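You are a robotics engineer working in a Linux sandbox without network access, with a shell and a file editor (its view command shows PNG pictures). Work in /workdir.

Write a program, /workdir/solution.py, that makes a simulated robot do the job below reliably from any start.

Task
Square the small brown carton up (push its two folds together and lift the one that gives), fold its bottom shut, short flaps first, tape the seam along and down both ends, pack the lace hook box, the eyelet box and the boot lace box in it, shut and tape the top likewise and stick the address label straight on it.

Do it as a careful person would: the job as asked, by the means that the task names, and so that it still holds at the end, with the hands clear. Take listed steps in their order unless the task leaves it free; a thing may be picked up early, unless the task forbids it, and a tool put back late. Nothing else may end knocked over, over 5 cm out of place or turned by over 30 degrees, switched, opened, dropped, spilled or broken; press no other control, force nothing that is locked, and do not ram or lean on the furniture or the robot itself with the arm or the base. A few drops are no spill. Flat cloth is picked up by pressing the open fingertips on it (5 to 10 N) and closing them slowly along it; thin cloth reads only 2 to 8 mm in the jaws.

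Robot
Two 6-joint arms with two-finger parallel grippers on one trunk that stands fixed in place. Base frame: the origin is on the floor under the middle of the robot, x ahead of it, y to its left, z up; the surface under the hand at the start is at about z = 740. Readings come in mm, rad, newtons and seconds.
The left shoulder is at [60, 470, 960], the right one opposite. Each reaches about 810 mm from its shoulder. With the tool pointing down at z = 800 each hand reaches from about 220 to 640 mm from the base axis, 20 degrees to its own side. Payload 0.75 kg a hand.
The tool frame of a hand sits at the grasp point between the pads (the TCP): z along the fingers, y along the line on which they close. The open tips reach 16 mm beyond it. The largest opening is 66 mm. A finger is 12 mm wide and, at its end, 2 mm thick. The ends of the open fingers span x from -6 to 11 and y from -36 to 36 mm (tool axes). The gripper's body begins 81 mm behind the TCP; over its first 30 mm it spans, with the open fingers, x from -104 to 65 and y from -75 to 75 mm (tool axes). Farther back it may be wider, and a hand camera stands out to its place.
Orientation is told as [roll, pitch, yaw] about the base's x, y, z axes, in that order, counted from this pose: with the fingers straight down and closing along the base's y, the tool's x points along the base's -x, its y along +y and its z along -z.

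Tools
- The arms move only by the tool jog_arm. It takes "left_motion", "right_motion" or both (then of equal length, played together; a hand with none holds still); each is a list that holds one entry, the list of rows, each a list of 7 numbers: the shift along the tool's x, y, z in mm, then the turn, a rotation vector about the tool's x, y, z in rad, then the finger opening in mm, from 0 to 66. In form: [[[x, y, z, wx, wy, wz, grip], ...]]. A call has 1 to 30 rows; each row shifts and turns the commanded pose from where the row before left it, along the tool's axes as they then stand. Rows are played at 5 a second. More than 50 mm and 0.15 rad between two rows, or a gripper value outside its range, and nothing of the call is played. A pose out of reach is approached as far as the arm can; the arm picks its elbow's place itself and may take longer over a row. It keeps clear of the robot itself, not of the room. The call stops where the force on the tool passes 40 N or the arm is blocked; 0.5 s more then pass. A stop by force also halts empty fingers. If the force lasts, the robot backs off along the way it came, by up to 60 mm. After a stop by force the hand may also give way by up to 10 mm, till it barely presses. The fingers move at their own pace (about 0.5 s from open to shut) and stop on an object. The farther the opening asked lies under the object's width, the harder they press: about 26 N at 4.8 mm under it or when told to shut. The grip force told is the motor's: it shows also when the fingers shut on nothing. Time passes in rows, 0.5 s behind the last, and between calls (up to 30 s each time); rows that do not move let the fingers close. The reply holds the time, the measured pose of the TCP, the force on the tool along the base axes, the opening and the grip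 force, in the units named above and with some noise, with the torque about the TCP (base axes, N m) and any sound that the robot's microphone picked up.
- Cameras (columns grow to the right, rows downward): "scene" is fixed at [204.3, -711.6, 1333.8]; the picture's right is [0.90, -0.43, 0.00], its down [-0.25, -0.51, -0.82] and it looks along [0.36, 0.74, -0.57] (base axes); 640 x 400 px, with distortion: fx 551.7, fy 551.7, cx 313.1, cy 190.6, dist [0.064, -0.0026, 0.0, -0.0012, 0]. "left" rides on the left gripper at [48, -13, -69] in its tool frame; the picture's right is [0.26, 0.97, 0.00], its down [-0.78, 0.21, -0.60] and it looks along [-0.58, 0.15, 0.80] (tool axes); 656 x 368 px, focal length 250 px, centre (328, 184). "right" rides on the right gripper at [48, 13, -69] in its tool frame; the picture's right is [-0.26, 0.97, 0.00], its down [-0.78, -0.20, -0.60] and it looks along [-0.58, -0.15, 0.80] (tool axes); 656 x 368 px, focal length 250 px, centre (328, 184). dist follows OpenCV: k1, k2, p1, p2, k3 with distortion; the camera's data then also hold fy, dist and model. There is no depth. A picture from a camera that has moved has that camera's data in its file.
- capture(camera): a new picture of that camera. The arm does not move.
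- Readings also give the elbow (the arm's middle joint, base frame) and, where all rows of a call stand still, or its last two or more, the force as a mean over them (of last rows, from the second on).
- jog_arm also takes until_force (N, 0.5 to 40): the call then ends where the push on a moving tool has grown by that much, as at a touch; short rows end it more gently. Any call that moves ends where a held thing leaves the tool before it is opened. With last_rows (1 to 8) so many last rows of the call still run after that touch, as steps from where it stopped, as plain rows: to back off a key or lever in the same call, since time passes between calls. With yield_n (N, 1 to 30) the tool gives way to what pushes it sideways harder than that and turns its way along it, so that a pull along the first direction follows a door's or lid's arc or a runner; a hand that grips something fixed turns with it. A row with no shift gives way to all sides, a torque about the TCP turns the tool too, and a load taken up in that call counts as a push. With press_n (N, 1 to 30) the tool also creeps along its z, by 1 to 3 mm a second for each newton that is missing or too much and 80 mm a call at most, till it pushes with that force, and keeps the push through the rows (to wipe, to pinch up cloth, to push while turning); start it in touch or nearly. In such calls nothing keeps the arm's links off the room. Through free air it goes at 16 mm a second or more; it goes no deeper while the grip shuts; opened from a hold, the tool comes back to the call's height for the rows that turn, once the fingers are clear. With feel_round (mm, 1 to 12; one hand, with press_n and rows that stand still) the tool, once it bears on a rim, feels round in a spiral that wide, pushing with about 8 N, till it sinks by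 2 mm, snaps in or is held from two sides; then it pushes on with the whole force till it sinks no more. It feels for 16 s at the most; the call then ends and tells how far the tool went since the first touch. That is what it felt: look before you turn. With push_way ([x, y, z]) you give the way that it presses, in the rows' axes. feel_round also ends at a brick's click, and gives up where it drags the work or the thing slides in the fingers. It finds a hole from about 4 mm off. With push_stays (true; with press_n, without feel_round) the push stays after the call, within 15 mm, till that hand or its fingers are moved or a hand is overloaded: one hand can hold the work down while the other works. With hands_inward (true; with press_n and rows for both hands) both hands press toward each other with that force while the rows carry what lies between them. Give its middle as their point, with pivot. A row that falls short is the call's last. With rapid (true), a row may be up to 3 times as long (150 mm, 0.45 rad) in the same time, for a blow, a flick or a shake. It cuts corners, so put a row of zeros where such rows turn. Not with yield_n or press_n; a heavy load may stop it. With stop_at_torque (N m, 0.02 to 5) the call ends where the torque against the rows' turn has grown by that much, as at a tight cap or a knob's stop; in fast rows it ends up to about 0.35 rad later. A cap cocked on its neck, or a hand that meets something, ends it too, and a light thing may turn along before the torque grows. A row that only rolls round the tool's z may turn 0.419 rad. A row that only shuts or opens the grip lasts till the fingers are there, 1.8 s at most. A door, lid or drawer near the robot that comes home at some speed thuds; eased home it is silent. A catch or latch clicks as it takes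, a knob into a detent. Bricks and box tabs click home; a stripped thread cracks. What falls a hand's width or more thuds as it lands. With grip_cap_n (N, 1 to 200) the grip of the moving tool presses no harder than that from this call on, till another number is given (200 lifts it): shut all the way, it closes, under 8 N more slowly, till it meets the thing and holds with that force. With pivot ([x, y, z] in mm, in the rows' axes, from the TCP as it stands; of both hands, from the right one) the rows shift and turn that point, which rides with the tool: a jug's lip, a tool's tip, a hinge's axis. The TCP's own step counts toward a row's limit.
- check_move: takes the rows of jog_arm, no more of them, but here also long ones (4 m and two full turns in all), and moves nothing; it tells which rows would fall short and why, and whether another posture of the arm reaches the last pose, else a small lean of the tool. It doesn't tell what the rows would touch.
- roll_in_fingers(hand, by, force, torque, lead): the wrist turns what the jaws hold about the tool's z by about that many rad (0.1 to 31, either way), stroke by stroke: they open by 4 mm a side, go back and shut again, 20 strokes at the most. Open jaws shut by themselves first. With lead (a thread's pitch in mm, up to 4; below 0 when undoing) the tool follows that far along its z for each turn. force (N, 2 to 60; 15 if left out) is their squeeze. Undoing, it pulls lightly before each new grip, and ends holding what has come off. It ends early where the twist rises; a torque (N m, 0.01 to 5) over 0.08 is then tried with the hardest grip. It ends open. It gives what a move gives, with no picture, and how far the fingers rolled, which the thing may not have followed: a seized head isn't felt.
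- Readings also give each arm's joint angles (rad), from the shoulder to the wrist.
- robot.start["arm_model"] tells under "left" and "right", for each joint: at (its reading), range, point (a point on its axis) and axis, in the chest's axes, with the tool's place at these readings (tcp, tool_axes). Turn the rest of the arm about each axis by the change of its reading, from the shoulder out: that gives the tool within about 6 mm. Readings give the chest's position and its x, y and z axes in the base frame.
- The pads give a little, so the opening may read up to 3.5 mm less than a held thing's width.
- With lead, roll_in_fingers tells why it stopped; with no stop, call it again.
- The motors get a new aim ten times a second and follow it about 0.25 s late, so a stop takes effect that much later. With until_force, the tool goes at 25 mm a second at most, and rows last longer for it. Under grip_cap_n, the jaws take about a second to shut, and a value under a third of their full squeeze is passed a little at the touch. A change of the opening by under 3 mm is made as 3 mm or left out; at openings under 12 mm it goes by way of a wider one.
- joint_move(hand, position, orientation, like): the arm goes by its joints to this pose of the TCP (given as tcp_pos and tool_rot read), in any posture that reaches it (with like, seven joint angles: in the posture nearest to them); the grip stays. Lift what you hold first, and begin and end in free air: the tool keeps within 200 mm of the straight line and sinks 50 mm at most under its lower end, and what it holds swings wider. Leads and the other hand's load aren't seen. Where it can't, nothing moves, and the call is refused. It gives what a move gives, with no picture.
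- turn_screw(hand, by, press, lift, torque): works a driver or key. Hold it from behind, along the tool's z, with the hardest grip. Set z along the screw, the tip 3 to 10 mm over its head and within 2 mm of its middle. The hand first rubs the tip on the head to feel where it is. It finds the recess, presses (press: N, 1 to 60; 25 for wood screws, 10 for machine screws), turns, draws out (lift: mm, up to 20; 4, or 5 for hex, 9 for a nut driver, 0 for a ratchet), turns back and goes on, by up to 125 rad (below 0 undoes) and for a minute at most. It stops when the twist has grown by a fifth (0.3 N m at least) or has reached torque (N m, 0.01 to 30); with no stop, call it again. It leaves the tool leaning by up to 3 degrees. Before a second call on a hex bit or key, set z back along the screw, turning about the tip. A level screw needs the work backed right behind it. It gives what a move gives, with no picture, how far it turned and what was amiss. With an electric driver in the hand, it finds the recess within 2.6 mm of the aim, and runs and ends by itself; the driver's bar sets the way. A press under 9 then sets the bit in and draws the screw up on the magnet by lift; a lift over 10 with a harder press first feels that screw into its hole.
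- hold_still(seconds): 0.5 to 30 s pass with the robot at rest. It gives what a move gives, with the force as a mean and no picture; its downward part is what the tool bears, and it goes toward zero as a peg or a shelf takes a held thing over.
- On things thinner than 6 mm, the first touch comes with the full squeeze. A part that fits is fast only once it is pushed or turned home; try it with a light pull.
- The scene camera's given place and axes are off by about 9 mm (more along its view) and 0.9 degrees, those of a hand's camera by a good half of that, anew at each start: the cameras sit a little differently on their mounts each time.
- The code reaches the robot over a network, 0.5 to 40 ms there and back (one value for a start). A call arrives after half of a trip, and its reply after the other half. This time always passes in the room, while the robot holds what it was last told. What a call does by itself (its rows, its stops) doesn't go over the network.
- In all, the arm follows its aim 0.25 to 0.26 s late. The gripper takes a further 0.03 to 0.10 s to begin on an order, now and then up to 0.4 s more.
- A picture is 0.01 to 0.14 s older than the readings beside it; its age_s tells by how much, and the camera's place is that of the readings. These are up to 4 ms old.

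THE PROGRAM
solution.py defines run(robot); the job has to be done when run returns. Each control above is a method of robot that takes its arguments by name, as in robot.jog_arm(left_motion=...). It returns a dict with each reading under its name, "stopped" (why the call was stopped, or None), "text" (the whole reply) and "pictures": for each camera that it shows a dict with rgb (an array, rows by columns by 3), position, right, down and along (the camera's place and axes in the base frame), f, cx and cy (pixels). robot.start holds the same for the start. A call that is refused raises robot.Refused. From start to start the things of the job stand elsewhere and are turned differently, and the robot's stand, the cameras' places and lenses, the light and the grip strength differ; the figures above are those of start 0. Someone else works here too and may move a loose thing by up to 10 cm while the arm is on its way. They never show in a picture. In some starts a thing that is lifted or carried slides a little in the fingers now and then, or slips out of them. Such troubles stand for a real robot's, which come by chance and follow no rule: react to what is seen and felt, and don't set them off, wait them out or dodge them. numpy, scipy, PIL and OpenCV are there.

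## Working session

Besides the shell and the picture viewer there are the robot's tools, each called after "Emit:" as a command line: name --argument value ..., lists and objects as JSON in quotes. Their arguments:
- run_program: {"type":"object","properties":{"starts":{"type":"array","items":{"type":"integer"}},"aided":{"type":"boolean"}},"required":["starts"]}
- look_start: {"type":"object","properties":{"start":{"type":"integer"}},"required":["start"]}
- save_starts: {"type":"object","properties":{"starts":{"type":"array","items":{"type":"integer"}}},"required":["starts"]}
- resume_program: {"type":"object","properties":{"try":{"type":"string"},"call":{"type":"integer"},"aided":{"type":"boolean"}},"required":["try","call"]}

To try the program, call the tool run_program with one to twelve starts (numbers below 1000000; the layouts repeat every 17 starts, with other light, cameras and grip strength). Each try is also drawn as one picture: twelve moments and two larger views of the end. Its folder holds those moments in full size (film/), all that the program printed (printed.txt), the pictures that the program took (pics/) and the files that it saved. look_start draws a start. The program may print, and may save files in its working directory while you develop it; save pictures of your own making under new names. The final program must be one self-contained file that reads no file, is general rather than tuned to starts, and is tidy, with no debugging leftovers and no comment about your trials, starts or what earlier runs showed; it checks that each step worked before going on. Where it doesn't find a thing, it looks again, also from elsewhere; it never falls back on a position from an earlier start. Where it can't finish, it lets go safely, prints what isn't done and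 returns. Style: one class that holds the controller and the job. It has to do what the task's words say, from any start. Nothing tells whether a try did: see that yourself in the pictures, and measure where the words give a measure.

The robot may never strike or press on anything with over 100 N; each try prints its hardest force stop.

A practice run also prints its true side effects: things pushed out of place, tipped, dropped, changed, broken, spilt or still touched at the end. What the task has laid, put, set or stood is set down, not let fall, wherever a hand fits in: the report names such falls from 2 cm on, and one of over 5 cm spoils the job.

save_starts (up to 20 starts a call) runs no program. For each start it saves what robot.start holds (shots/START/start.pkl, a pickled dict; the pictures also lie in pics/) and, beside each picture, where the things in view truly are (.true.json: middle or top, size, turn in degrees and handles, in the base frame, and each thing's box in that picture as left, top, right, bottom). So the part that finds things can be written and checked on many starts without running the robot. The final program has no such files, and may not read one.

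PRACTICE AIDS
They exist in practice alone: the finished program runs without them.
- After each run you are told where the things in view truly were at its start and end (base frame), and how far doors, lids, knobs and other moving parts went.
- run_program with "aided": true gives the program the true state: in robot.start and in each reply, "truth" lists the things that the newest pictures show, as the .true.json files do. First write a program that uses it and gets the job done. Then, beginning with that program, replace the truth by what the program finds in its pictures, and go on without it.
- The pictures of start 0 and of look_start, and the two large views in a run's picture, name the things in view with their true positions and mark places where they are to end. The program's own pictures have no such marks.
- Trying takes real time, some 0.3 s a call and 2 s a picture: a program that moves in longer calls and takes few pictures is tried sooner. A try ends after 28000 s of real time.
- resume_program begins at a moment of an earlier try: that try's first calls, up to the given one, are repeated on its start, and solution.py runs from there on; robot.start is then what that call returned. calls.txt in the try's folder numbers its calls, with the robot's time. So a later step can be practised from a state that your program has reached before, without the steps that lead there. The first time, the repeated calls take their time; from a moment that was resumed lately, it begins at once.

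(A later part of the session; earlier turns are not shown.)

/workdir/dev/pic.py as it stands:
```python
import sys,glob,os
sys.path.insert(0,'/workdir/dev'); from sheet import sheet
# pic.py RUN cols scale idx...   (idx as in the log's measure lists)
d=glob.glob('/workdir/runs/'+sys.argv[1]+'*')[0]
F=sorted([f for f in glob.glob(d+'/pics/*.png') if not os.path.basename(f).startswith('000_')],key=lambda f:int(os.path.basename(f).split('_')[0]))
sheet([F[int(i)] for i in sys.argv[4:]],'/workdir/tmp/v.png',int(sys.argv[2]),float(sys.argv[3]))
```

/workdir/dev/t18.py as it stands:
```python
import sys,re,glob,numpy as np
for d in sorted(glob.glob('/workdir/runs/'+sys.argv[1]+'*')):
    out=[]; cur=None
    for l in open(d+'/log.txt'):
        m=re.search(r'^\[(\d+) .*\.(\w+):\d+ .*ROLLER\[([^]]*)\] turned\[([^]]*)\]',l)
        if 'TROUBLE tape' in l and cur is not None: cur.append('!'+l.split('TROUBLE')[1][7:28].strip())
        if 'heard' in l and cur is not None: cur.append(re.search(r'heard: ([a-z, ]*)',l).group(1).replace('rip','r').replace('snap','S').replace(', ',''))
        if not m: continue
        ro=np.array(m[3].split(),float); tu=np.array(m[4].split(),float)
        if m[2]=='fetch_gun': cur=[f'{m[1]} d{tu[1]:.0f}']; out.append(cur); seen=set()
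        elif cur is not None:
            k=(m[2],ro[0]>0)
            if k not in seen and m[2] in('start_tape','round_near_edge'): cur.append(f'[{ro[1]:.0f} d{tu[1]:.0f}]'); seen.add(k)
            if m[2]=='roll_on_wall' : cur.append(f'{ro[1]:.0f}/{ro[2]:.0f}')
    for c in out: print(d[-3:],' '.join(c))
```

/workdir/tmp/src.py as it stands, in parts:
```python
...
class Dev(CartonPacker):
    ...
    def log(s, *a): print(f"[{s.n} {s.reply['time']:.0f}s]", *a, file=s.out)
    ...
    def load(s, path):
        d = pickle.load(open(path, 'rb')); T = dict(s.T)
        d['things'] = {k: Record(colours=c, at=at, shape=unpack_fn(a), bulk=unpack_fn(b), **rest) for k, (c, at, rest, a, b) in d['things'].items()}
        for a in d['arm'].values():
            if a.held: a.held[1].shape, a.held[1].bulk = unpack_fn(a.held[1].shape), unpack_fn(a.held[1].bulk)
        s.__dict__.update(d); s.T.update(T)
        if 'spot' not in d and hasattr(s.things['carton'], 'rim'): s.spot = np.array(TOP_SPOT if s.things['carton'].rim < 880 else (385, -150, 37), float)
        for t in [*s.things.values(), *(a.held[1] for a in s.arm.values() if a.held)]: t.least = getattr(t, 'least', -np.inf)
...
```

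```bash
cd /workdir && python3 - <<'E'
import pickle,glob,re,numpy as np
np.set_printoptions(precision=1,suppress=True,linewidth=200)
t=pickle.load(open('runs/101_start231/trace.pkl','rb')); print(t[-1].keys())
E
sed -n '/def order/,/def follow/p' src/20_motion.py; sed -n 508,517p runs/101_start231/log.txt | cut -c1-260; sed -n 333,340p runs/101_start223/log.txt | cut -c1-260; tail -3 runs/101_start231/calls.txt | cut -c1-300; cat runs/101_start231/printed.txt | head
```

```text
dict_keys(['h', 'n', 'who', 'cmd', 'q', 'sense', 'push', 'held', 'F', 'adrift', 'rows', 'last'])
    def order(self, hand, q):
        """Take q as the arm's goal, and give the joint angles to command for it."""
        arm = self.arm[hand]
        arm.sense, arm.goal = np.clip(arm.sense + (q - arm.goal) / 0.004, -1, 1), q
        command = q - arm.offset + arm.bias + give(hand, q, arm.sense, [(arm.tip, arm.push)] + arm.loads)
        return np.clip(command, JOINT_LOW + 0.004, JOINT_HIGH - 0.004)

    def anchor(self, hand):
        """In free air: learn the commanded pose anew, by an absolute move or else from where the arm rests."""
        arm = self.arm[hand]
        command = self.order(hand, arm.goal)
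        if abs(arm.goal[4]) > 0.2 and self.room(hand, arm.goal[None], self.obstacles())[0] > 15:
            p, axes = forward(hand, command)
            with suppress(self.robot.Refused):
                self.call('joint_move', hand=hand, position=p.tolist(), like=np.insert(command, 2, 0).tolist(),
                          orientation=Rotation.from_matrix(axes @ DOWN).as_euler('xyz').tolist())
                arm.command, arm.adrift = (p, axes), False
                return self.heed([hand])
        arm.command = forward(hand, command + self.joints(hand) - arm.goal)

    def heed(self, hands):
        """Break off if the last move of these hands did not run to its end."""
        stopped, text = self.reply['stopped'], self.reply['text']
        if stopped or 'out of reach' in text:
            for hand in SIDE if 'measured one' in text else hands:
                self.resync(hand)
            if not stopped:
                raise Unreachable('the move fell short')
            raise (Slipped if 'left the tool' in stopped else RuntimeError)(f'the move was stopped ({stopped})')

    def follow(self, paths, pushes=None):
[653 1376s]    .touch_wall:1634  L tip[322.5 -153.1 849 ] m[0.2 -2.6 1.4] F[1 -3 24] R tip[287.5 -245.7 844.5] m[1.7 2.4 1.9] F[-4 -3 2] w23.8 g33.0 ROLLER[-118.2  9.4 -25.8] turned[4.2 -3.3 -8.1] axle[-2.6 -3 ] 
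[654 1378s]   !! jog_arm ['heard: rip, snap, rip'] [ 1.  -2.5 24.8] [-4.3 -4.5  5.7]
[654 1378s]    .roll_on_wall:1625  L tip[322.4 -153.1 849 ] m[0.1 -2.6 1.4] F[1 -2 25] R tip[290.3 -247.1 815.6] m[4.5 1 3 ] F[-4 -4 6] w23.8 g33.0 ROLLER[-117   5.9 -53.6] turned[4.9 -3.8 -7.6] axle[-3.6 -3 ] TRUE [ 359.8 -185.8  792. ] 50.0 tilt 90 W 87.6 {'
[655 1380s]   !! jog_arm ['heard: snap'] [ 0.7 -5.4 25.1] [ -6.6 -13.8  -7.3]
[655 1380s]    .finish_tape:1688  L tip[322.4 -153  848.9] m[0.1 -2.5 1.3] F[1 -5 25] R tip[290.6 -243.8 811.1] m[2.7 1.8 2.3] F[-7 -14 -7] w23.9 g32.8 ROLLER[-121.2  8.1 -54.6] turned[6.1 -3.8 -8.2] axle[-4.8 -3 ] 
[656 1382s]    .finish_tape:1690  L tip[322.4 -153  848.9] m[0 -2.5 1.3] F[1 -5 25] R tip[267.5 -266.7 802 ] m[-0.2 3.7 -0 ] F[ 2  3 -13] w23.4 g33.2 ROLLER[-150.7  11.8 -60.4] turned[5.8 -3.4 -7.2] axle[-4.3 -3 ] 
[657 1384s]    .finish_tape:1690  L tip[322.3 -153  848.9] m[-0.1 -2.5 1.3] F[1 -4 24] R tip[269.2 -266.8 892 ] m[1.4 3.6 -0 ] F[ 2 -1 -12] w23.4 g33.5 ROLLER[-150.2  9.6  28.6] turned[5.7 -3.5 -7.6] axle[-4.3 -3 ] 
[658 1385s]    .finish_tape:1691  L tip[322.3 -149.3 852 ] m[-0.1 1.1 -7.6] F[0 2 -7] ROLLER[-150.2  9.6  29.6] turned[5.8 -3.4 -7.7] axle[-4.3 -3 ] TRUE [ 359.8 -185.8  792. ] 50.0 tilt 90 W 87.6 {'leftB': 90, 'frontB': 90, 'backB': 90, 'rightB': 90, 'leftT':
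[660 1391s]   !! jog_arm ['stopped in row 16 (right hand): the held thing left the tool; the commanded pose is now the measured one'] [ 0.5 -1.9  0.8] [ 1.8 -0.7  1.4]
[660 1391s] TROUBLE tape2 the move was stopped (stopped in row 16 (right hand): the held thing left the tool; the commanded pose is now the measured one) @shut_and_tape>return_gun>travel
[446 930s]   !! jog_arm ['heard: snap'] [ 0.  -0.9 24.8] [-13.5  -7.  -10. ]
[446 930s]    .finish_tape:1688  L tip[327 -141.8 917.8] m[-2.4 0.7 2.7] F[0 -1 25] R tip[305.9 -246.3 885.1] m[4.7 3.6 4.2] F[-14 -7 -10] w23.8 g32.9 ROLLER[-115.5  6.4 -47.8] turned[3.4 1 -7.6] axle[-6 -4.1] 
[447 931s]    .finish_tape:1690  L tip[327 -141.8 917.8] m[-2.3 0.7 2.7] F[-0 -1 24] R tip[272.8 -273.1 870.2] m[-0.2 2.2 0.7] F[ 3  3 -11] w23.5 g33.3 ROLLER[-161  12.7 -61.5] turned[2  0.8 -8.2] axle[-6 -4] 
[448 933s]    .finish_tape:1690  L tip[327 -141.8 917.8] m[-2.3 0.7 2.7] F[-1 -1 25] R tip[272 -274.2 958.1] m[-1  1.1 -1.4] F[-4  1 -12] w23.5 g32.8 ROLLER[-159.9  13.2  28 ] turned[2  0.9 -7.4] axle[-6.3 -4.1] 
[449 934s]    .finish_tape:1691  L tip[328.5 -142.4 926.4] m[-0.8 0.1 -0.7] F[1 1 -8] ROLLER[-161.7  13.4  27.5] turned[1.8 1 -8.1] axle[-6 -4] 
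[453 947s]   !! jog_arm ['stopped in row 10 (right hand): the held thing left the tool; the commanded pose is now the measured one'] [  2.2 -10.4   4.8] [1.6 1.  1.9]
[453 947s]    .return_gun:1703  R tip[572.3 -753.9 822.3] m[0 0 0] F[2 1 2] ROLLER[-203.2 -485.9 -159.2] turned[23.6 0.1 15.9] axle[-52.5 22.3] 
[453 947s] TROUBLE tape1 the move was stopped (stopped in row 10 (right hand): the held thing left the tool; the commanded pose is now the measured one) @shut_and_tape>return_gun
812 1698.9 s jog_arm
813 1698.9 s capture
814 1700.5 s hold_still
Trouble in tape2: the move was stopped (stopped in row 16 (right hand): the held thing left the tool; the commanded pose is now the measured one).
Trouble in tape2: there is no room for the right hand.
Trouble in tape2: there is no room for the right hand.
```

View /workdir/runs/101_start223/film.png

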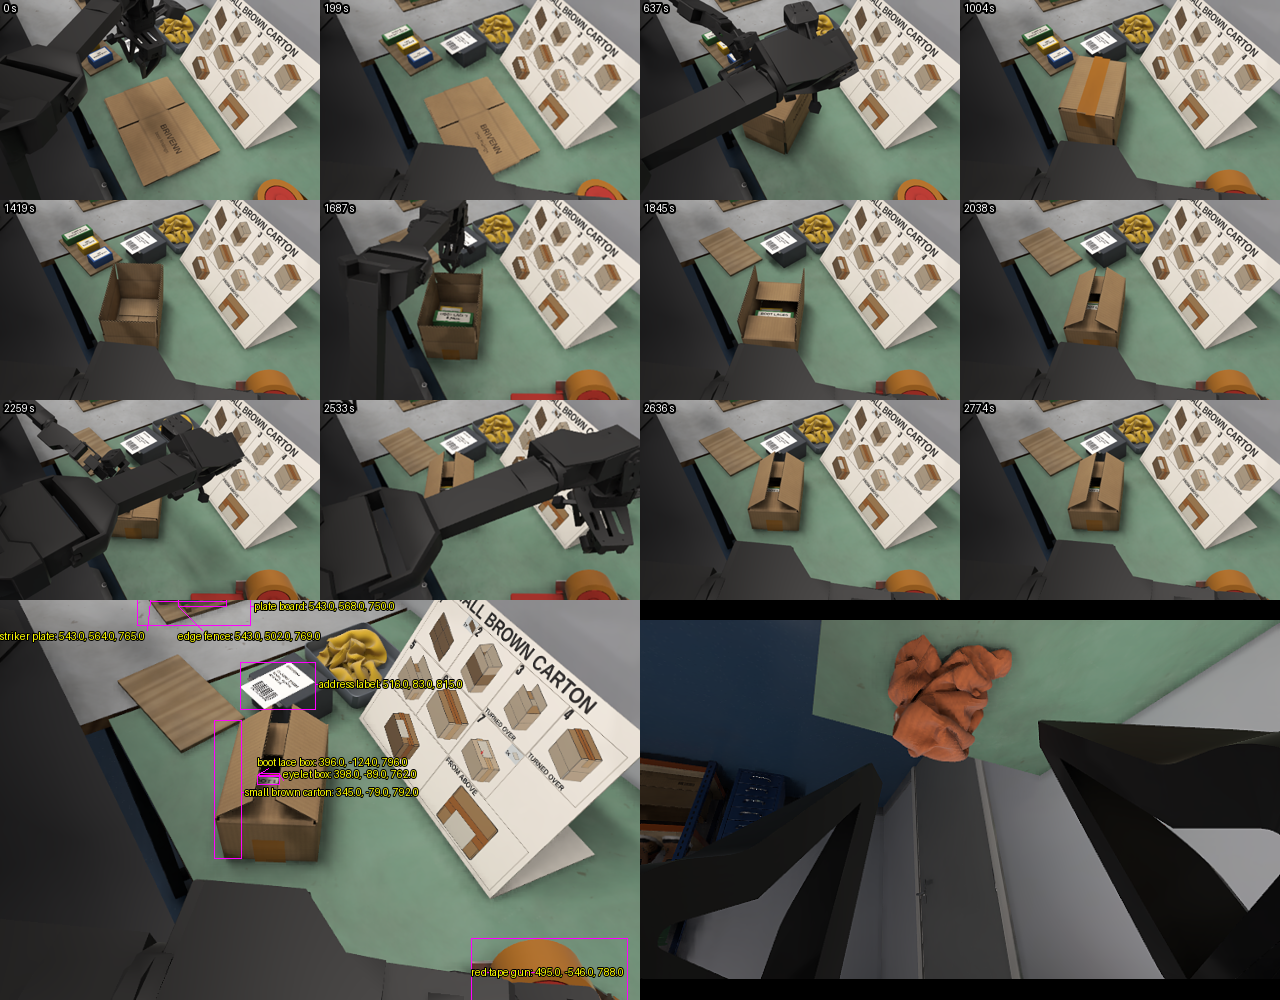

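```bash
cd /workdir && for r in 226 225 233; do echo "--- $r"; grep -n "snap\|TROUBLE" runs/101_start$r/log.txt | cut -c1-110 | head -12; done; cat dev/t61.py | head -30
```

```text
--- 226
195:[291 675s]   !! jog_arm ['heard: snap, rip'] [-1.7 -0.5 23.9] [-0.7  0.2  1.3]
200:[294 680s]   !! jog_arm ['heard: snap'] [-1.1  1.2 23.9] [-15.3  -9.9  -7.7]
220:[317 717s] TROUBLE tape1 the tape does not run along the seam and down both ends in one piece @shut_and_ta
303:[410 887s]   !! jog_arm ['heard: snap'] [-1.2  1.9 23.2] [-14.3  -7.1  -7.8]
324:[437 937s] TROUBLE turn there is no free place for the carton @turn_over>free_spot
596:[758 1627s]   !! jog_arm ['heard: snap, rip'] [ 0.9 -2.2 16.3] [-7.7 -3.   5.8]
614:[771 1649s]   !! jog_arm ['heard: snap'] [-0.7  0.7 23.5] [ -5.8 -13.   -5.6]
634:[793 1686s] TROUBLE tape2 the tape does not run along the seam and down both ends in one piece @shut_and_t
710:[881 1858s]   !! jog_arm ['heard: snap'] [ 0.1  1.2 22.1] [ -6.1 -11.9  -7.8]
--- 225
224:[327 702s]   !! jog_arm ['heard: snap, rip'] [-0.5  4.7 19.3] [-8.3 -3.6  5.2]
236:[336 714s]   !! jog_arm ['heard: snap'] [-0.2 -1.  27.2] [-13.1  -4.6 -12.5]
254:[356 751s] TROUBLE tape1 the tape does not run along the seam and down both ends in one piece @shut_and_ta
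332:[444 909s]   !! jog_arm ['heard: snap'] [ 0.9 -4.7 26.4] [-14.7  -6.7  -8.5]
411:[545 1104s] TROUBLE pack0 the move was stopped (stopped in row 5 (right hand): the held thing left the too
668:[847 1629s]   !! jog_arm ['heard: rip, snap, rip'] [ 0.1 -0.8 24.8] [ -8.3 -10.9   5. ]
670:[848 1632s]   !! jog_arm ['heard: snap'] [ 0.1 -2.5 23.9] [ -5.9 -13.1 -11.2]
677:[855 1650s] TROUBLE tape2 the move was stopped (stopped in row 9 (right hand): the held thing left the too
704:[907 1745s] TROUBLE tape2 the move was stopped (stopped in row 9 (right hand): the held thing left the too
--- 233
261:[386 850s]   !! jog_arm ['heard: snap'] [-0.9 -1.9 24.1] [-12.9  -9.2 -12.6]
605:[780 1573s]   !! jog_arm ['heard: rip, snap, rip'] [-0.1  2.9 23.8] [-2.5 -7.6  4.1]
607:[781 1576s]   !! jog_arm ['heard: snap'] [-0.4  3.4 24. ] [ -8.1 -10.7 -12.4]
626:[811 1634s] TROUBLE tape2 the tape does not run along the seam and down both ends in one piece @shut_and_t
import sys,re
run,a,b=sys.argv[1],int(sys.argv[2]),int(sys.argv[3])
for l in open(f'runs/{run}/log.txt'):
    m=re.match(r'\[(\d+) ',l)
    if not m or not a<=int(m.group(1))<=b: continue
    if 'heard' in l: print('      ',re.search(r"heard: [^']*",l).group(0),end=' '); continue
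    r=re.search(r'\.(\w+):.*R tip\[[^\]]*\] m(\[[^\]]*\]) F(\[[^\]]*\]) w(\S+).*ROLLER(\[[^\]]*\]) turned(\[[^\]]*\]) axle(\[[^\]]*\])(.*)',l)
    if r:
        fl=re.findall(r"'(\w+)': (-?\d+)",r.group(8)); fl=[f'{k}{v}' for k,v in fl if int(v)!=90]
        print('\n',m.group(1),r.group(1)[:12],'m',r.group(2),'w',r.group(4),'R',r.group(5),'t',r.group(6),'ax',r.group(7),*fl,end='')
print()
```

```bash
cd /workdir && python3 dev/t61.py 101_start226 272 294 | cut -c1-150; echo; python3 dev/t61.py 101_start225 312 330 | cut -c1-150; echo;  python3 dev/t61.py 101_start233 772 782 | cut -c1-150; sed -n '/^\[781 /,/^\[811 /p' runs/101_start233/log.txt | grep measure | cut -c1-250
```

```text
 272 finish_tape m [-1.7 -1.3 1.4] w 21.7 R [70.9 -12.4 10.5] t [0.5 -2.6 -0.3] ax [-0.5 0.1]
 273 finish_tape m [-1.5 -1.1 1.5] w 21.7 R [72.1 -12.1 10.4] t [1 -2.6 0.1] ax [-1 -0]       heard: rip, rip 
 274 roll_on_top m [-0.4 -2.7 -1.6] w 22.6 R [34.6 -12.9  9.9] t [0.6 -2.2 4.1] ax [-0.2 -0 ]       heard: rip, rip 
 275 roll_on_top m [0.8 -2.3 -2.3] w 22.9 R [-4.8 -13.4 10.9] t [1.3 -2.5 5.9] ax [-1 0]       heard: rip 
 276 roll_on_top m [0.5 1.6 -2.4] w 23.2 R [-46 -11.2 10.2] t [-0.9 -2.4 6.6] ax [1.1 1 ]       heard: rip 
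 277 roll_on_top m [2.3 3.2 -3.2] w 23.9 R [-84.6 -16.5 12 ] t [-3.5 -3.8 8 ] ax [2.1 4.1]
 278 finish_tape m [1.2 4.1 -5.5] w 21.7 R [-89.8 -14.3 11.1] t [-0.6 -3.3 0.6] ax [-0.2 1 ]
 280 round_near_e m [2.1 6 -6.4] w 21.7 R [-121.9 -11.2  7.4] t [0.3 -2.9 -0.1] ax [-0.7 0 ]
 281 round_near_e m [4.2 4.7 -6 ] w 21.7 R [-119  -13.4 -11.6] t [0.3 -2.8 0.4] ax [-0.9 0 ]
 282 round_near_e m [3  6.1 -6 ] w 21.7 R [-118.3 -12.3 -26.2] t [0.3 -3  0 ] ax [-0.9 0 ]
 283 roll_on_wall m [4.3 5.3 -5.1] w 22.9 R [-117  -12.6 -33.7] t [0.6 -2.9 -5.3] ax [-1.1 -0 ]
 284 roll_on_wall m [3.5 6 -4.8] w 23.2 R [-117  -12.6 -33.7] t [0.9 -3.1 -6.3] ax [-1.1 -0 ]
 285 roll_on_wall m [2.8 6.1 -4.9] w 23.6 R [-117  -13.1 -32.1] t [4.1 -4.1 -6.7] ax [-3.9 -2 ]
 286 roll_on_wall m [2.4 6 -5.1] w 23.9 R [-117  -15.3 -32.7] t [7.2 -5.3 -7.3] ax [-6.8 -4 ]
 287 roll_on_wall m [1.3 6.9 -6 ] w 24.5 R [-118.3 -15.6 -33.8] t [10.3 -6.4 -8.1] ax [-9.5 -6 ]
 288 roll_on_wall m [3.2 5.7 -5.3] w 25.4 R [-118.6 -18.5 -33.3] t [12.8 -7.8 -8.9] ax [-12 -7] leftB92 rightB92 backT3
 289 roll_on_wall m [1.6 4.5 -6.1] w 23.6 R [-137.8 -15.7 -47.2] t [10.7 -6.3 -6.5] ax [-10.3 -5 ]
 290 roll_on_wall m [1.4 3 -7.2] w 23.6 R [-137.5  -4.2 -48.4] t [11.4 -6.4 -6.6] ax [-10.7 -5 ]       heard: snap, rip 
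 291 roll_on_wall m [2.4 5.4 -5.8] w 24.8 R [-116.7  -3.1 -33.4] t [12.2 -7.1 -8.2] ax [-11.1 -7 ]
 292 touch_wall m [5.1 3.9 -4.6] w 25.7 R [-117.7  -2.4 -34.4] t [15 -8.4 -9.2] ax [-13.9 -7.9]       heard: rip 
 293 roll_on_wall m [2.7 7.4 -3.2] w 25.7 R [-116.7  2.1 -63 ] t [15.4 -8.4 -9 ] ax [-13.8 -8.9]       heard: snap 
 294 finish_tape m [4.1 4.1 -1.5] w 25.7 R [-120.4  1.1 -62 ] t [14.8 -8.2 -9.1] ax [-14.9 -6 ] leftB92 rightB92 backT3


 312 finish_tape m [2.2 -1.8 -0.4] w 21.8 R [88.7 11.4 11.5] t [-0.5 5  0.4] ax [-1.9 -6.9]
 313 finish_tape m [2 -1.6 -0.4] w 21.8 R [88.7 11.4 11.5] t [-0.5 5  0.4] ax [-1.9 -6.9]
 314 finish_tape m [1.9 -1.7 -0.4] w 21.8 R [88.7 11.4 11.5] t [-0.4 5  0.4] ax [-1.9 -6.9]
 315 finish_tape m [2.3 -1.6 -0.4] w 21.8 R [88.7 11.4 11.5] t [-0.4 5  0.4] ax [-1.9 -6.9]       heard: rip, rip, rip 
 316 roll_on_top m [3.3 -0.4 -0.7] w 22.1 R [49.4 13.7 11.3] t [-0.8 4.9 3.6] ax [-0.2 -5.9] leftB93 backB91 rightB97       heard: rip 
 317 roll_on_top m [4.4 -2.5 -2.5] w 22.6 R [9.3 13.7 12.2] t [0.1 4.9 5.9] ax [-0.6 -6 ] leftB93 backB91 rightB97       heard: rip 
 318 roll_on_top m [1.8 0 -0.3] w 22.6 R [-38.1 18.7 11 ] t [0.5 5 5.3] ax [-0.2 -6 ] frontT3 leftB93 backB91 rightB97
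 319 roll_on_top m [2.1 1.9 2.2] w 22.6 R [-82  22.8 11.5] t [-0.5 4.8 5.8] ax [1.1 -5 ] frontT3 leftB94 backB91 rightB96
 320 roll_on_top m [3 3.1 4 ] w 22.7 R [-84  22  10.8] t [-1.2 4.6 5.8] ax [1.8 -4 ] frontT3 leftB95 backB91 rightB96
 321 roll_on_top m [2.9 3 4.5] w 22.7 R [-84.5 22.7 10.3] t [-1.2 4.6 5.8] ax [1.7 -4 ] frontT3 leftB95 frontB91 rightB96
 322 roll_on_top m [-1.2 1.9 -1.2] w 21.8 R [-79.3 22.2 18.8] t [0  4.3 -0.1] ax [0.8 -5 ] frontT3 leftB95 frontB91 rightB96
 323 roll_on_top m [1.3 1.6 -0.5] w 21.8 R [-75.4 34.8 19.6] t [-0.4 4.8 0.1] ax [1.2 -5 ] frontT3 leftB95 rightB95
 324 roll_on_top m [4.8 2.5 4.2] w 22.7 R [-82.4 34.8 11.6] t [-0.8 4.2 6.1] ax [1.1 -4 ] frontT3 leftB95 frontB91 rightB95
 325 roll_on_top m [2.4 0.6 -0.4] w 21.8 R [-75.1 31.5 20.5] t [-0.9 4  0.2] ax [0.6 -3.9] frontT3 leftB95 frontB91 rightB95
 326 roll_on_top m [1 1.9 1.4] w 21.8 R [-79.1  8.4 21.5] t [-0.6 4.2 0.2] ax [1 -4] frontT3 leftB95 rightB94       heard: snap, rip 
 327 roll_on_top m [4.7 2.4 4.7] w 22.7 R [-86.5 10.2 11.1] t [0.4 4.6 5.7] ax [0.2 -4.9] frontT3 leftB95 rightB94
 328 finish_tape m [1.1 0.8 1.1] w 21.6 R [-83.4  4.6 17.9] t [-1.1 4.7 0.3] ax [1.8 -3.9] frontT2 leftB95 rightB94
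 330 round_near_e m [0.9 1.6 1.8] w 21.8 R [-114.2  7.4  16.5] t [-0.8 4.7 0.3] ax [1.7 -4 ]

       heard: rip, rip 
 772 roll_on_top m [1.7 4.3 2.5] w 23.0 R [-91.9 -3.2  9.8] t [-0.5 -1.7 5.6] ax [2.3 0.1]
 773 finish_tape m [-1.5 2.2 1.9] w 21.7 R [-93.7 -3.5 15.2] t [0.5 -1.9 -1 ] ax [1.3 -1 ] leftT91 rightT94
 775 round_near_e m [-2  2.2 1.7] w 21.8 R [-122.9  0   7.6] t [1.3 -1.3 -1.7] ax [1.3 -2 ] leftT91 rightT93
 776 round_near_e m [-0 -0.1 1.5] w 21.8 R [-125.6  -3.7 -14.4] t [1.1 -1.3 -2.5] ax [1 -2.1]
 777 round_near_e m [-1.3 1.2 0.6] w 21.8 R [-122.1  -1.2 -27.6] t [0.9 -1.1 -1.8] ax [1.6 -2 ]       heard: rip 
 778 roll_on_wall m [0.3 1.5 0.7] w 22.7 R [-117.7  1.1 -33.2] t [-0 -0.1 -6.4] ax [2.8 -1.9] leftT91 rightT92
 779 touch_wall m [-4.2 -0.1 -2.2] w 23.7 R [-116.5  1.7 -31.5] t [2.3 -1 -7.6] ax [0.6 -4 ]       heard: rip, snap, rip 
 780 roll_on_wall m [-2.7 1  0.8] w 23.8 R [-118  -0.9 -59.6] t [3 -1.8 -8.2] ax [-0.3 -4 ] leftT91 rightT92       heard: snap 
 781 finish_tape m [-2.3 1.6 0.4] w 23.8 R [-118.7  -1.5 -60.4] t [2.7 -1.4 -8 ] ax [-0 -3.1]
 782 finish_tape m [-1  2.9 1.1] w 22.7 R [-142.7  9.5 -61 ] t [0.4 1.8 -6.1] ax [3.5 -4 ]
[807 1630s]   measure carton [119, 120, 121] from [ 362.1 -189.7   51.    89.1   90.    90.    90.    90. ] to [ 366.4 -187.    56.6   86.    90.    90.    90.    76.7] sup 0.40 sh 0.96 TRUE [ 356.7 -184.9  792. ] 50.0 tilt 90 W 87.7 {'leftB': 90, 'f
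[807 1630s]   measure carton [119, 120, 121] from [ 365.  -225.    40.    89.1   90.    90.    90.    90. ] to [ 361.3 -194.6   57.    81.2   90.    90.    90.    86.9] sup 0.33 sh 0.96 TRUE [ 356.7 -184.9  792. ] 50.0 tilt 90 W 87.7 {'leftB': 90, 'f
[811 1634s]   measure carton [122, 123] from [ 390.  -180.    60.    89.1   90.    90.    90.    90. ] to [ 375.5 -177.9   50.5   75.9   90.    90.    90.    90. ] sup 0.97 sh 0.99 TRUE [ 356.7 -184.9  792. ] 50.0 tilt 90 W 87.7 {'leftB': 90, 'frontB
```

```bash
cd /workdir && python3 dev/t18.py 101 | cut -c1-200; python3 dev/t18.py 100 | cut -c1-200
```

```text
223 284 d2
223 285 d4 [21 d5] 24/-50 23/-47 18/-46 r 12/-45 r 9/-16 r rr r Sr rr [0 d4] 4/-26 r 6/-28 r 9/-51 S !the tape does not run
223 399 d1
223 400 d3 [-6 d2] r -2/-40 r r -6/-11 r rrr r r rr [16 d1] 18/-33 18/-34 18/-34 18/-34 18/-30 20/-24 23/-41 38/-42 36/-26 36/-41 12/-41 r 9/-23 r 6/-47 S !the move was stopped !the tape gun was not !
224 310 d-1
224 311 d-1 [-4 d-1] r -6/-52 r -6/-18 r rr r rr r [-7 d-2] r -6/-12 r -11/-42 S
225 292 d0
225 293 d4 [30 d6] 27/-46 27/-43 26/-43 20/-41 16/-36 r 11/-38 r 15/-15 r rrr r r Sr [7 d5] r 11/-29 r 12/-52 S !the tape does not run
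225 407 d1
225 408 d1 [-9 d1] r -11/-46 r rr -13/-13 r rrr r rr r [8 d-2] 11/-27 r 12/-28 r 9/-54 S
225 817 d1
225 818 d1 [6 d1] r 5/-41 r 12/-8 r rr rr r rr [4 d0] r 8/-28 rSr 6/-58 S !the move was stopped
225 904 d-2
225 905 d-2 !the move was stopped
225 949 d0
225 950 d3
226 256 d-2
226 257 d-2 [-8 d-2] r -8/-45 r r -10/-14 r rr rr r r [-11 d-3] -13/-34 -13/-34 -13/-32 -15/-33 -16/-34 -18/-33 -16/-47 -4/-48 Sr -3/-33 r 2/-63 S !the tape does not run
226 367 d0
226 368 d-0 [16 d1] 16/-58 15/-53 15/-56 15/-53 r 4/-47 r 2/-25 r rr rr rr r [16 d1] 21/-31 22/-30 23/-30 21/-29 22/-26 19/-22 21/-42 35/-42 34/-22 35/-41 8/-42 r 4/-20 r 0/-46 S
226 736 d-0
226 737 d0 [-2 d0] r -3/-44 r -2/-11 r r Sr rr r [0 d-2] 3/-12 1/-11 r 4/-11 r -3/-42 S !the tape does not run
226 848 d1
226 849 d1 [12 d0] r 8/-44 r 12/-9 r rrr r rr r [0 d-2] 2/-16 0/-19 r 0/-16 r -3/-48 S
227 268 d1
227 269 d1 [2 d1] r -3/-47 r r -4/-16 r rrr r rr r [-10 d-2] -4/-24 r -2/-24 r -4/-51 S
227 702 d2
227 703 d16 [49 d6] 35/-38 30/-35 28/-35 28/-33 27/-28 29/-25 29/-39 40/-40 32/-26 35/-39 8/-35 r 6/-27 r 15/-4 r rrr r rr S !the move was stopped !the tape gun was not !the tape gun was not !the tape
228 284 d2
228 285 d2 [7 d2] 13/-50 13/-44 12/-45 r 11/-45 6/-28 8/-26 r 8/-20 r r rr r r [23 d4] !the roller did not ge S
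228 408 d2
228 409 d2 [6 d2] 9/-43 8/-40 8/-40 r 6/-40 -2/-21 -1/-19 r -1/-14 r rr r rr rr [13 d0] 10/-19 r 10/-20 r 8/-48 S
228 894 d0
228 895 d-0 [3 d0] r -0/-42 r -8/-6 r r Sr r r [7 d-2] 3/-13 2/-11 2/-10 r 3/-10 r -2/-42 S !the move was stopped !the tape gun was not !the tape gun was not !the tape gun was not !the tape gun was no
229 266 d2
229 267 d2 [9 d2] r 12/-40 r 2/-7 r rr rr r rr [10 d2] r 13/-31 16/-54 18/-53 19/-48 28/-65 43/-66 40/-49 44/-66 21/-66 r 15/-48 S
229 704 d0
229 705 d1 [-8 d1] r -4/-46 rr -2/-13 r r r r rr [4 d-3] 7/-26 r 7/-26 rSr 6/-56 S
230 319 d-0
230 320 d-1 [-7 d-0] r -5/-46 rr -11/-14 r rrr r rr r [4 d-3] 8/-21 10/-22 r 9/-20 r 9/-51 S
230 697 d0
230 698 d0 [13 d1] r 11/-40 r 13/-3 r rrr r rr r [1 d-2] 1/-21 0/-22 r 3/-22 r 2/-53 SrSrSrSr
231 267 d-1
231 268 d-2 [10 d2] 11/-54 r 10/-51 r 1/-21 r rr r rr rr [10 d1] 15/-32 r 16/-33 r 15/-59 S
231 618 d-1
231 619 d-2 [-10 d-1] r -8/-45 r -6/-12 r r r r rr [6 d-3] 10/-23 r 10/-25 rSr 6/-54 S !the move was stopped !there is no room for !there is no room for
232 320 d1
232 321 d1 [1 d1] 3/-47 3/-45 1/-44 2/-44 2/-40 r -15/-37 r -8/-17 r r r rr r r [12 d-2] r 13/-20 13/-23 r 13/-23 r 6/-51 S
232 729 d2
232 730 d5 [25 d3] 27/-43 27/-40 28/-41 24/-40 20/-34 20/-34 24/-47 38/-47 38/-37 38/-51 14/-48 r 12/-41 r r 8/-19 r r r rr r r [2 d3] 3/-32 3/-32 r 5/-32 rSr -1/-59 S
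233 357 d2
233 358 d2 [12 d2] r 14/-46 r 1/-15 r rrr r rr r [13 d2] r 12/-23 r 12/-50 S
233 752 d1
233 753 d1 [7 d1] r 7/-46 r 7/-11 r rr rr r rr [0 d-1] r 1/-33 rSr -1/-60 S !the tape does not run
234 396 d0
234 397 d0 [-1 d0] r -2/-40 r -3/-8 r rr r rr r [-8 d-1] -3/-14 -4/-14 r -4/-15 r -9/-44 S
234 820 d-0
234 821 d1 [5 d2] 5/-48 r 6/-44 r -2/-16 r rr rr r rr [-7 d-1] -6/-21 -5/-24 r -6/-22 r r -7/-52 S
211 277 d2
211 278 d2 [7 d2] 10/-40 9/-38 r 5/-38 r 3/-10 r rr r rr r [12 d1] r 12/-23 r 12/-50 S
212 260 d2
212 261 d2 [9 d2] 11/-50 r 10/-44 r -1/-18 r rr rr rr r [4 d0] 3/-22 6/-23 5/-24 r 3/-24 r 2/-52 S
212 829 d1
212 830 d1 [-1 d1] r 2/-48 rr -8/-12 r rr rr rr r [-7 d-1] -6/-19 -8/-17 -10/-18 r -8/-19 r -14/-50 rS
213 360 d-0
213 361 d-2 [-16 d-2] -17/-53 -17/-47 -17/-48 -15/-47 -17/-41 -19/-39 -16/-50 -4/-53 r -4/-42 r 0/-22 r rr rr r rr r [-3 d-4] -3/-27 0/-26 -0/-27 r 0/-27 r -4/-49 S -6/-55
213 751 d-1
213 752 d-2 [-20 d-2] -18/-51 -18/-48 -18/-48 -18/-45 -21/-39 -21/-38 -22/-53 -9/-53 r -8/-42 r rr -12/-19 r rr rr rr r [-10 d-5] -13/-29 -16/-30 -16/-31 -30/-27 -33/-27 -36/-26 -34/-41 -21/-41 -27/-2
214 272 d1
214 273 d-0 [-3 d0] 1/-45 r -3/-42 r r -8/-12 r rrr r rr r [-9 d-2] -10/-20 -8/-19 -8/-19 r -10/-20 r -15/-53 -16/-52 -12/-73 1/-73 r 0/-51 S thud !the move was stopped !the tape gun was not !the tape
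215 290 d0
215 291 d3 [7 d3] 9/-46 9/-40 9/-40 10/-40 r -6/-39 r -6/-18 r rr rr r rr [8 d1] 7/-18 r 8/-19 r 5/-50 S
215 653 d-0
215 654 d-0 [-3 d-0] r -4/-46 r r -5/-10 r rrr r rr r [-10 d-1] -10/-18 -12/-19 r -11/-19 r -16/-49 S
216 272 d2
216 273 d2 [11 d3] 14/-44 r 14/-42 r 2/-12 r rrr r rr r [14 d2] 13/-30 r 15/-30 r 13/-60 S
216 650 d2
216 651 d2 [7 d1] r 4/-45 r 6/-11 r rr rr r rr [1 d-0] 2/-21 r 0/-23 r -0/-52 SrS
217 306 d-3
217 307 d-2 [-12 d-1] r -11/-53 r -12/-22 r rr r rr r [-11 d-0] -4/-25 r -5/-27 r -7/-51 S
217 758 d-1
217 759 d-1 [-14 d-2] -14/-45 -17/-42 -16/-43 -15/-42 -18/-34 -18/-33 -19/-46 -5/-46 r -6/-35 r -11/-14 r rr S r S r S r [-14 d-9] -16/-20 -17/-19 -17/-21 -30/-18 -38/-15 -38/-17 -35/-27 -20/-28 -27/-
217 955 d-1
217 956 d-2 [-13 d-2] -13/-48 -15/-45 -15/-46 -15/-44 -18/-38 -20/-36 -17/-50 -4/-50 r -7/-40 rr -10/-17 r rr S [-78 d-22] -79/6 -81/11 -80/15 -81/20 -83/24 -85/31 -80/-9 -65/-10 -69/27 -67/-8 -91/-12
217 1126 d-2
217 1127 d-2 [-16 d-2] r -14/-44 r -11/-8 r rrr r r rr [-3 d-4] 2/-26 r 2/-27 rSr -2/-56 S
218 270 d1
218 271 d1 [0 d1] 1/-45 1/-40 r 1/-41 r r -3/-13 r rr rr rr r [-6 d-1] -6/-30 r -6/-31 r -11/-59 S
218 612 d1
218 613 d1 [1 d1] r 1/-46 r 1/-14 r rr rr r rr [-7 d-1] -7/-24 -8/-24 r -8/-26 rSr -13/-54 S
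219 278 d2
219 279 d2 [5 d2] r 3/-42 r -3/-10 r rrr r rr r [7 d1] r 8/-25 r 8/-51 S
219 646 d2
219 647 d3 [10 d3] r 12/-40 r 15/-1 r rrr r rr r [6 d2] 6/-21 4/-23 r 5/-22 r 5/-53 SrSrSrSr !the move was stopped
219 730 d1
219 731 d1
220 305 d0
220 306 d-0 [-4 d0] r -5/-46 r -6/-15 r rrr r r rr [-7 d-1] r -9/-28 r -5/-57 S !the move was stopped
220 382 d1
220 383 d0
220 699 d-0
220 700 d-1 [-11 d-1] r -9/-44 r r -6/-11 r rr rr rr rr [-10 d-2] r -9/-26 rSr -12/-56 S
221 320 d0
221 321 d1 [-4 d0] r -9/-40 r -9/-8 r rr rr r rr [-6 d0] r -7/-16 r -9/-47 S
221 719 d1
221 720 d2 [-12 d-1] r -10/-51 r -9/-14 r rr rr r rr [8 d-1] r 13/-23 r 12/-52 SrS
222 316 d-1
222 317 d-1 [-13 d-1] r -11/-41 r -13/-8 r rr r rr r [6 d-1] 6/-22 5/-22 r 4/-22 r 3/-52 S
222 698 d-1
222 699 d-1 [-12 d-1] r -11/-44 r r -14/-9 r rrr r rr r [4 d-2] 1/-20 1/-20 r 3/-19 r -4/-50 S
```

```bash
cd /workdir && python3 dev/t61.py 101_start226 737 762 | cut -c1-130; echo; python3 dev/t61.py 101_start228 895 920 | cut -c1-130
```

```text
 737 fetch_gun m [2.9 1.4 8 ] w 21.7 R [-287.3 -471.2 -17.5] t [0.1 0.1 -0.4] ax [-56  11.9]
 739 start_tape m [-2.9 1.4 0.3] w 21.7 R [122.4 -1.6 -41.1] t [1.3 0.1 -0.6] ax [0.2 -2.9]
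 740 settle m [-1 -0.5 -0.5] w 21.7 R [124.1 -7 -42.2] t [-1.2 0.1 -0.2] ax [2.7 -2.1]       heard: rip 
 741 roll_on_wall m [-0.6 0.7 -2.6] w 22.3 R [114.8 -3.1 -44.4] t [0.8 0.3 3.6] ax [1.2 -2.9]
 742 touch_wall m [-3.6 0 -1.1] w 23.9 R [114.4 -6 -41.5] t [-2.2 -0.4 7.1] ax [3.5 -1.8]       heard: rip 
 743 roll_on_wall m [-4.3 -1 -3.7] w 23.9 R [117.1 -2 -10.7] t [-3.8 -0.9 7.8] ax [4.7 -1.1] leftT92 rightT91
 744 start_tape m [-1  0.5 -1.7] w 21.7 R [117  -2.5 -9.6] t [-0.7 -0.6 0.5] ax [2 -2]
 745 start_tape m [-0.5 1.7 0.4] w 21.7 R [118.3 -1.3 27.4] t [-1 -0.5 0.4] ax [2.6 -1.9]
 746 start_tape m [-0.7 2.5 -1.1] w 21.7 R [83.7 -5.6 25.4] t [-0.9 -0.6 0.5] ax [2.5 -1.9]       heard: rip 
 747 roll_on_top m [0.5 -2 -1.3] w 21.7 R [73.9 -11.8 10.6] t [-0.4 -1.3 0.2] ax [1.5 -1 ]
 748 finish_tape m [0 -1.6 -1.2] w 21.7 R [72.5 -11.6 10.6] t [-1.1 -1.2 -0.1] ax [2.3 -0.8]
 749 finish_tape m [-0 -1.8 -1.3] w 21.7 R [73.3 -11  10.6] t [-0.2 -1.3 0.2] ax [1.5 -1 ]
 750 finish_tape m [0.4 -1.5 -1.2] w 21.7 R [73.3 -11  10.6] t [-0.2 -1.2 0.1] ax [1.5 -1 ]
 751 finish_tape m [0.3 -1.5 -1.3] w 21.7 R [71.3 -11.2 10.6] t [0.5 -1.3 -0.3] ax [0.8 -1.1] leftT92 rightT91       heard: rip 
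 752 roll_on_top m [1.1 0 1.5] w 21.7 R [25.3 -15.5 11 ] t [-0.3 -2.2 1 ] ax [1.7 -0.1]
 753 roll_on_top m [-0.4 -0.9 1.2] w 22.0 R [-16.2 -15.7 10.5] t [0 -2.4 2.6] ax [1.6 0.1]
 754 roll_on_top m [0.7 -3.4 0.9] w 22.3 R [-15.9 -15.7 10.8] t [-0.2 -1.8 3.8] ax [2 -0] leftT92 rightT91
 755 roll_on_top m [0.6 -3  0.8] w 22.3 R [-15.9 -15.7 10.8] t [-0.5 -1.9 4 ] ax [2 -0]
 756 roll_on_top m [1.5 2 2.6] w 21.7 R [-3.8 -15.2 24.8] t [0.9 -2.3 0.5] ax [0.7 -1 ] leftT92 rightT91
 757 roll_on_top m [1.9 3.1 3.8] w 21.7 R [-3.2 -1.9 24.7] t [-0.7 -2.2 0.1] ax [2.1 0 ]       heard: snap, rip 
 758 roll_on_top m [0.3 -0.9 1.9] w 22.3 R [-20.2 -3.5 10.1] t [0.5 -2.6 2.8] ax [0.9 -0 ] leftT92       heard: rip, rip 
 759 roll_on_top m [-1.1 -2.6 -0.2] w 22.6 R [-56.3  1.3 10.8] t [0.1 -2.7 5.2] ax [1.1 0 ]       heard: rip 
 760 roll_on_top m [-1.5 -2.3 1.7] w 22.9 R [-100.9  1.8  10.5] t [1.1 -2.7 6.2] ax [-0 -1] leftT92
 761 finish_tape m [0.4 1 6.3] w 21.7 R [-97.7  2.4 23.3] t [0.5 -2.4 -0.4] ax [0.9 -1 ] leftT92


 895 fetch_gun m [0.6 -1.3 1.6] w 21.8 R [-99.7 -397.2 -23.8] t [1 -0 -0.8] ax [-47.3 11.9]
 897 start_tape m [0.1 1.6 0.4] w 21.6 R [119.4  2.6 -40.1] t [3.1 0.3 -0.5] ax [-1.2 -3 ]
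 898 settle m [-1.9 -0.7 -0.5] w 21.6 R [118  0.5 -41.1] t [-0  0.4 -0.1] ax [2.2 -2.9]
 899 settle m [-0.9 -0.3 -1.9] w 21.6 R [116.9  0.2 -42.8] t [0.4 0.3 -0.8] ax [1.1 -3 ]
 900 settle m [-1.3 -0.7 -1.6] w 21.6 R [117.4  0.3 -41.9] t [0.4 0.3 -0.5] ax [1.2 -3 ]       heard: rip 
 901 roll_on_wall m [0.5 0.7 -1.1] w 22.7 R [117.1 -0.2 -41.9] t [0.1 0.4 5.4] ax [1.8 -3.1]
 902 touch_wall m [1.2 2.6 2.6] w 24.4 R [115.7 -3.6 -36.8] t [-2.3 -0.6 7.4] ax [3.9 -1.8]       heard: rip 
 903 roll_on_wall m [-1.8 -1.1 -1.4] w 25.2 R [116.8 -7.8 -5.6] t [-8.2 -2.7 8.5] ax [8.7 2 ]
 904 start_tape m [2 1.4 0.9] w 21.8 R [116.7 -4.7 -6.7] t [-1.2 -1.5 0.8] ax [2.7 -0.9]
 905 start_tape m [2.1 1.7 3.6] w 21.8 R [114.2 -4.4 30.3] t [-0.8 -1.5 0.1] ax [2.1 -1 ]
 906 start_tape m [1.4 3 0.1] w 21.8 R [79.9 -7.5 27.3] t [-1.5 -1.5 0.3] ax [2.8 -0.8]       heard: rip 
 907 roll_on_top m [1.1 -2.3 -1.5] w 21.8 R [68.9 -10.1 10.6] t [1.5 -1.9 0.2] ax [-0.3 -1 ]
 908 finish_tape m [0.4 -1.4 -1.5] w 21.8 R [68.9 -10.1 10.6] t [1.5 -2  0.1] ax [-0.3 -1 ]
 909 finish_tape m [0.1 -1.4 -1.4] w 21.8 R [67.8 -9.6 10.7] t [2.3 -2.1 -0.3] ax [-1.1 -1.1]
 910 finish_tape m [0.1 -1.3 -1.4] w 21.8 R [67.8 -9.6 10.7] t [2.3 -2.1 -0.3] ax [-1.1 -1.1]
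 911 finish_tape m [-0 -1.3 -1.4] w 21.8 R [66.2 -12.3 10.7] t [-0.9 -2.3 -0.7] ax [1.9 -0 ]       heard: rip 
 912 roll_on_top m [2 -1.1 1.1] w 21.8 R [21.5 -13.5 10.1] t [0.6 -2.8 0.9] ax [0.4 0.1]
 913 roll_on_top m [2.5 -2.1 1.6] w 22.1 R [-20.9 -15.3 10.4] t [1 -2.9 2.1] ax [0.2 0 ]
 914 roll_on_top m [2.8 -3.6 1.3] w 22.4 R [-21.2 -15.2 10.6] t [1.1 -2.6 3.3] ax [0.2 0 ]
 915 roll_on_top m [2.8 -3.6 1.2] w 22.4 R [-21.2 -15.2 10.6] t [1.4 -2.6 3.5] ax [0.2 0 ]
 916 roll_on_top m [3.2 1.1 2.5] w 21.8 R [-9.2 -15.6 24.3] t [0.5 -3.2 -0.2] ax [0.1 0 ]
 917 roll_on_top m [2.8 2.2 1.7] w 21.8 R [-8.6 -1.4 23.7] t [0.5 -3.2 -0.1] ax [0.1 0 ] rightT92       heard: snap, rip 
 918 roll_on_top m [1.4 -1.9 3.1] w 22.1 R [-26.8 -2.3  9.8] t [0.9 -3  1.9] ax [0.2 0 ]       heard: rip 
 919 roll_on_top m [1.2 -3.1 -1.9] w 22.7 R [-59.2  1.2  9.8] t [1.5 -3.6 5.2] ax [-0.8 0 ]       heard: rip 
 920 roll_on_top m [-0.3 -3.5 -0.4] w 23.0 R [-109.3  1.1  6.5] t [1.4 -3.6 5.3] ax [-0.6 -0.1]
```

```bash
cd /workdir && cat > dev/t70.py <<'E'
import re,glob,sys,numpy as np
np.set_printoptions(precision=0,suppress=True,linewidth=200)
S={'tape1':[],'tape2':[]}
for f in sorted(glob.glob(f'runs/{sys.argv[1]}_start*/log.txt')):
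    st=None;cur=None
    for l in open(f):
        m=re.search(r'===== (\w+)',l)
        if m: st=m.group(1); cur=None
        r=re.search(r'\.(\w+):.*ROLLER\[([^\]]*)\] turned\[([^\]]*)\]',l)
        if r and st in S:
            R=np.array(r.group(2).split(),float)
            if r.group(1)=='fetch_gun': cur=None
            if r.group(1)=='roll_on_wall' and R[0]>0:
                if cur is None: cur=dict(f=f[14:17],top=[],near=[]); S[st].append(cur)
                cur['far']=R[1]
            if cur and r.group(1)=='roll_on_top' and (not cur['top'] or cur['top'][-1][0]-R[0]>25): cur['top'].append(R[:2])
            if cur and r.group(1)=='roll_on_wall' and R[0]<0: cur['near'].append(R[1])
for st in S:
    A=[]
    for c in S[st]:
        if len(c['top'])==5 and c['near']:
            a=np.r_[c['far'],np.array(c['top'])[:,1],c['near'][0],c['near'][-1]]; A.append(a); print(st,c['f'],a)
    A=np.array(A); print('mean',A.mean(0),'sd',A.std(0))
E
python3 dev/t70.py 101; python3 dev/t70.py 100 | grep mean
```

```text
tape1 223 [ 9.  6. 12. 15. 23. -1.  4.  9.]
tape1 223 [ -6. -14.   6.   8.  14.  14.  18.   6.]
tape1 224 [ -6. -10. -11. -10. -11.  -8.  -6. -11.]
tape1 225 [15. 12. 14. 14. 19. 23. 11. 12.]
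tape1 225 [-13. -16.  -0.   2.   5.   5.  11.   9.]
tape1 226 [-10. -13. -13. -13. -11. -16. -13.   2.]
tape1 226 [ 2.  4.  5.  8. 13. 14. 21.  0.]
tape1 227 [ -4.  -6. -11. -11. -10.  -8.  -4.  -4.]
tape1 228 [-1. -3.  1.  6.  7.  7. 10.  8.]
tape1 229 [ 2. -2. -0.  2.  9.  9. 13. 15.]
tape1 230 [-11. -15.   1.   2.   4.   6.   8.   9.]
tape1 231 [ 1.  2.  2.  6. 10.  8. 15. 15.]
tape1 232 [ -8. -12.   1.   5.   8.   5.  13.   6.]
tape1 233 [ 1. -1. -0.  2.  7. 10. 12. 12.]
tape1 234 [ -3. -10. -12. -11.  -9. -10.  -3.  -9.]
mean [-2. -5. -0.  2.  5.  4.  7.  5.] sd [ 7.  8.  8.  9. 11. 10.  9.  8.]
tape2 225 [12.  2. -1.  0.  3.  3.  8.  6.]
tape2 226 [ -2. -12. -16. -16.   1.   2.   3.  -3.]
tape2 226 [12.  3. -2.  0.  0. -0.  2. -3.]
tape2 228 [ -8. -10. -14. -15.   1.   1.   3.  -2.]
tape2 229 [ -2. -12. -16.   2.   4.   2.   7.   6.]
tape2 230 [13.  2.  1. -0. -1.  1.  1.  2.]
tape2 231 [ -6. -12. -14.   4.   6.   4.  10.   6.]
tape2 232 [ 8.  6.  6.  6.  2. -1.  3. -1.]
tape2 233 [ 7.  2. -4. -3. -1. -3.  1. -1.]
tape2 234 [-2. -3. -6. -6. -5. -5. -6. -7.]
mean [ 3. -3. -7. -3.  1.  0.  3.  0.] sd [8. 7. 7. 7. 3. 3. 4. 4.]
mean [-5. -4. -3. -2. -1. -1.  1.  0.] sd [5. 6. 5. 6. 7. 8. 8. 8.]
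mean [-5. -8. -5. -8. -8. -1. -3. -7.] sd [ 8.  8.  7. 15. 17. 11.  8. 11.]
```

```bash
cd /workdir && sed -n '/^\[811 /,$p' runs/101_start233/log.txt | grep "measure\|=====" | cut -c1-230; python3 dev/pic.py 101_start233 3 0.65 119 120 121 122 123 126
```

```text
[811 1634s]   measure carton [122, 123] from [ 390.  -180.    60.    89.1   90.    90.    90.    90. ] to [ 375.5 -177.9   50.5   75.9   90.    90.    90.    90. ] sup 0.97 sh 0.99 TRUE [ 356.7 -184.9  792. ] 50.0 tilt 90 W 87.7 {
[830 1674s]   measure carton [124, 125, 126] from [ 375.5 -177.9   50.5   75.9   90.    90.    90.    90. ] to [ 364.6 -185.9   50.9   91.4   90.    90.    90.    90. ] sup 0.83 sh 0.98 TRUE [ 356.7 -184.9  792. ] 50.0 tilt 90 W 8
[830 1674s] ===== tape2
[837 1692s]   measure carton [127, 128, 129] from [ 364.6 -185.9   50.9   91.4   90.    90.    90.    90. ] to [ 362.4 -185.9   53.    90.3   90.    90.    89.9   90. ] sup 0.80 sh 0.98 TRUE [ 356.7 -184.9  792. ] 50.0 tilt 90 W 8
[838 1694s] ===== label
[841 1702s]   measure label [130] from [573.  122.7   0.3 815. ] to [575.  121.6   0.9 816.3] sup 0.92 sh 0.97 TRUE [572.0, 120.0, 815.0] -90.0 tilt 0
[912 1823s]   measure carton [131, 132] from [ 362.4 -185.9   53.    90.3   90.    90.    89.9   90. ] to [ 366.4 -202.7   48.7   93.7   87.3   90.    82.1   90. ] sup 0.94 sh 0.99 TRUE [ 360.  -199.9  792. ] 49.0 tilt 90 W 87.7 {
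[912 1823s]   measure label [131, 132] from [ 366.4 -202.7   48.7  847. ] to [ 365.3 -200.6   56.   845.8] sup 1.00 sh 0.98 TRUE [357.0, -198.0, 845.0] 146.0 tilt 0
```

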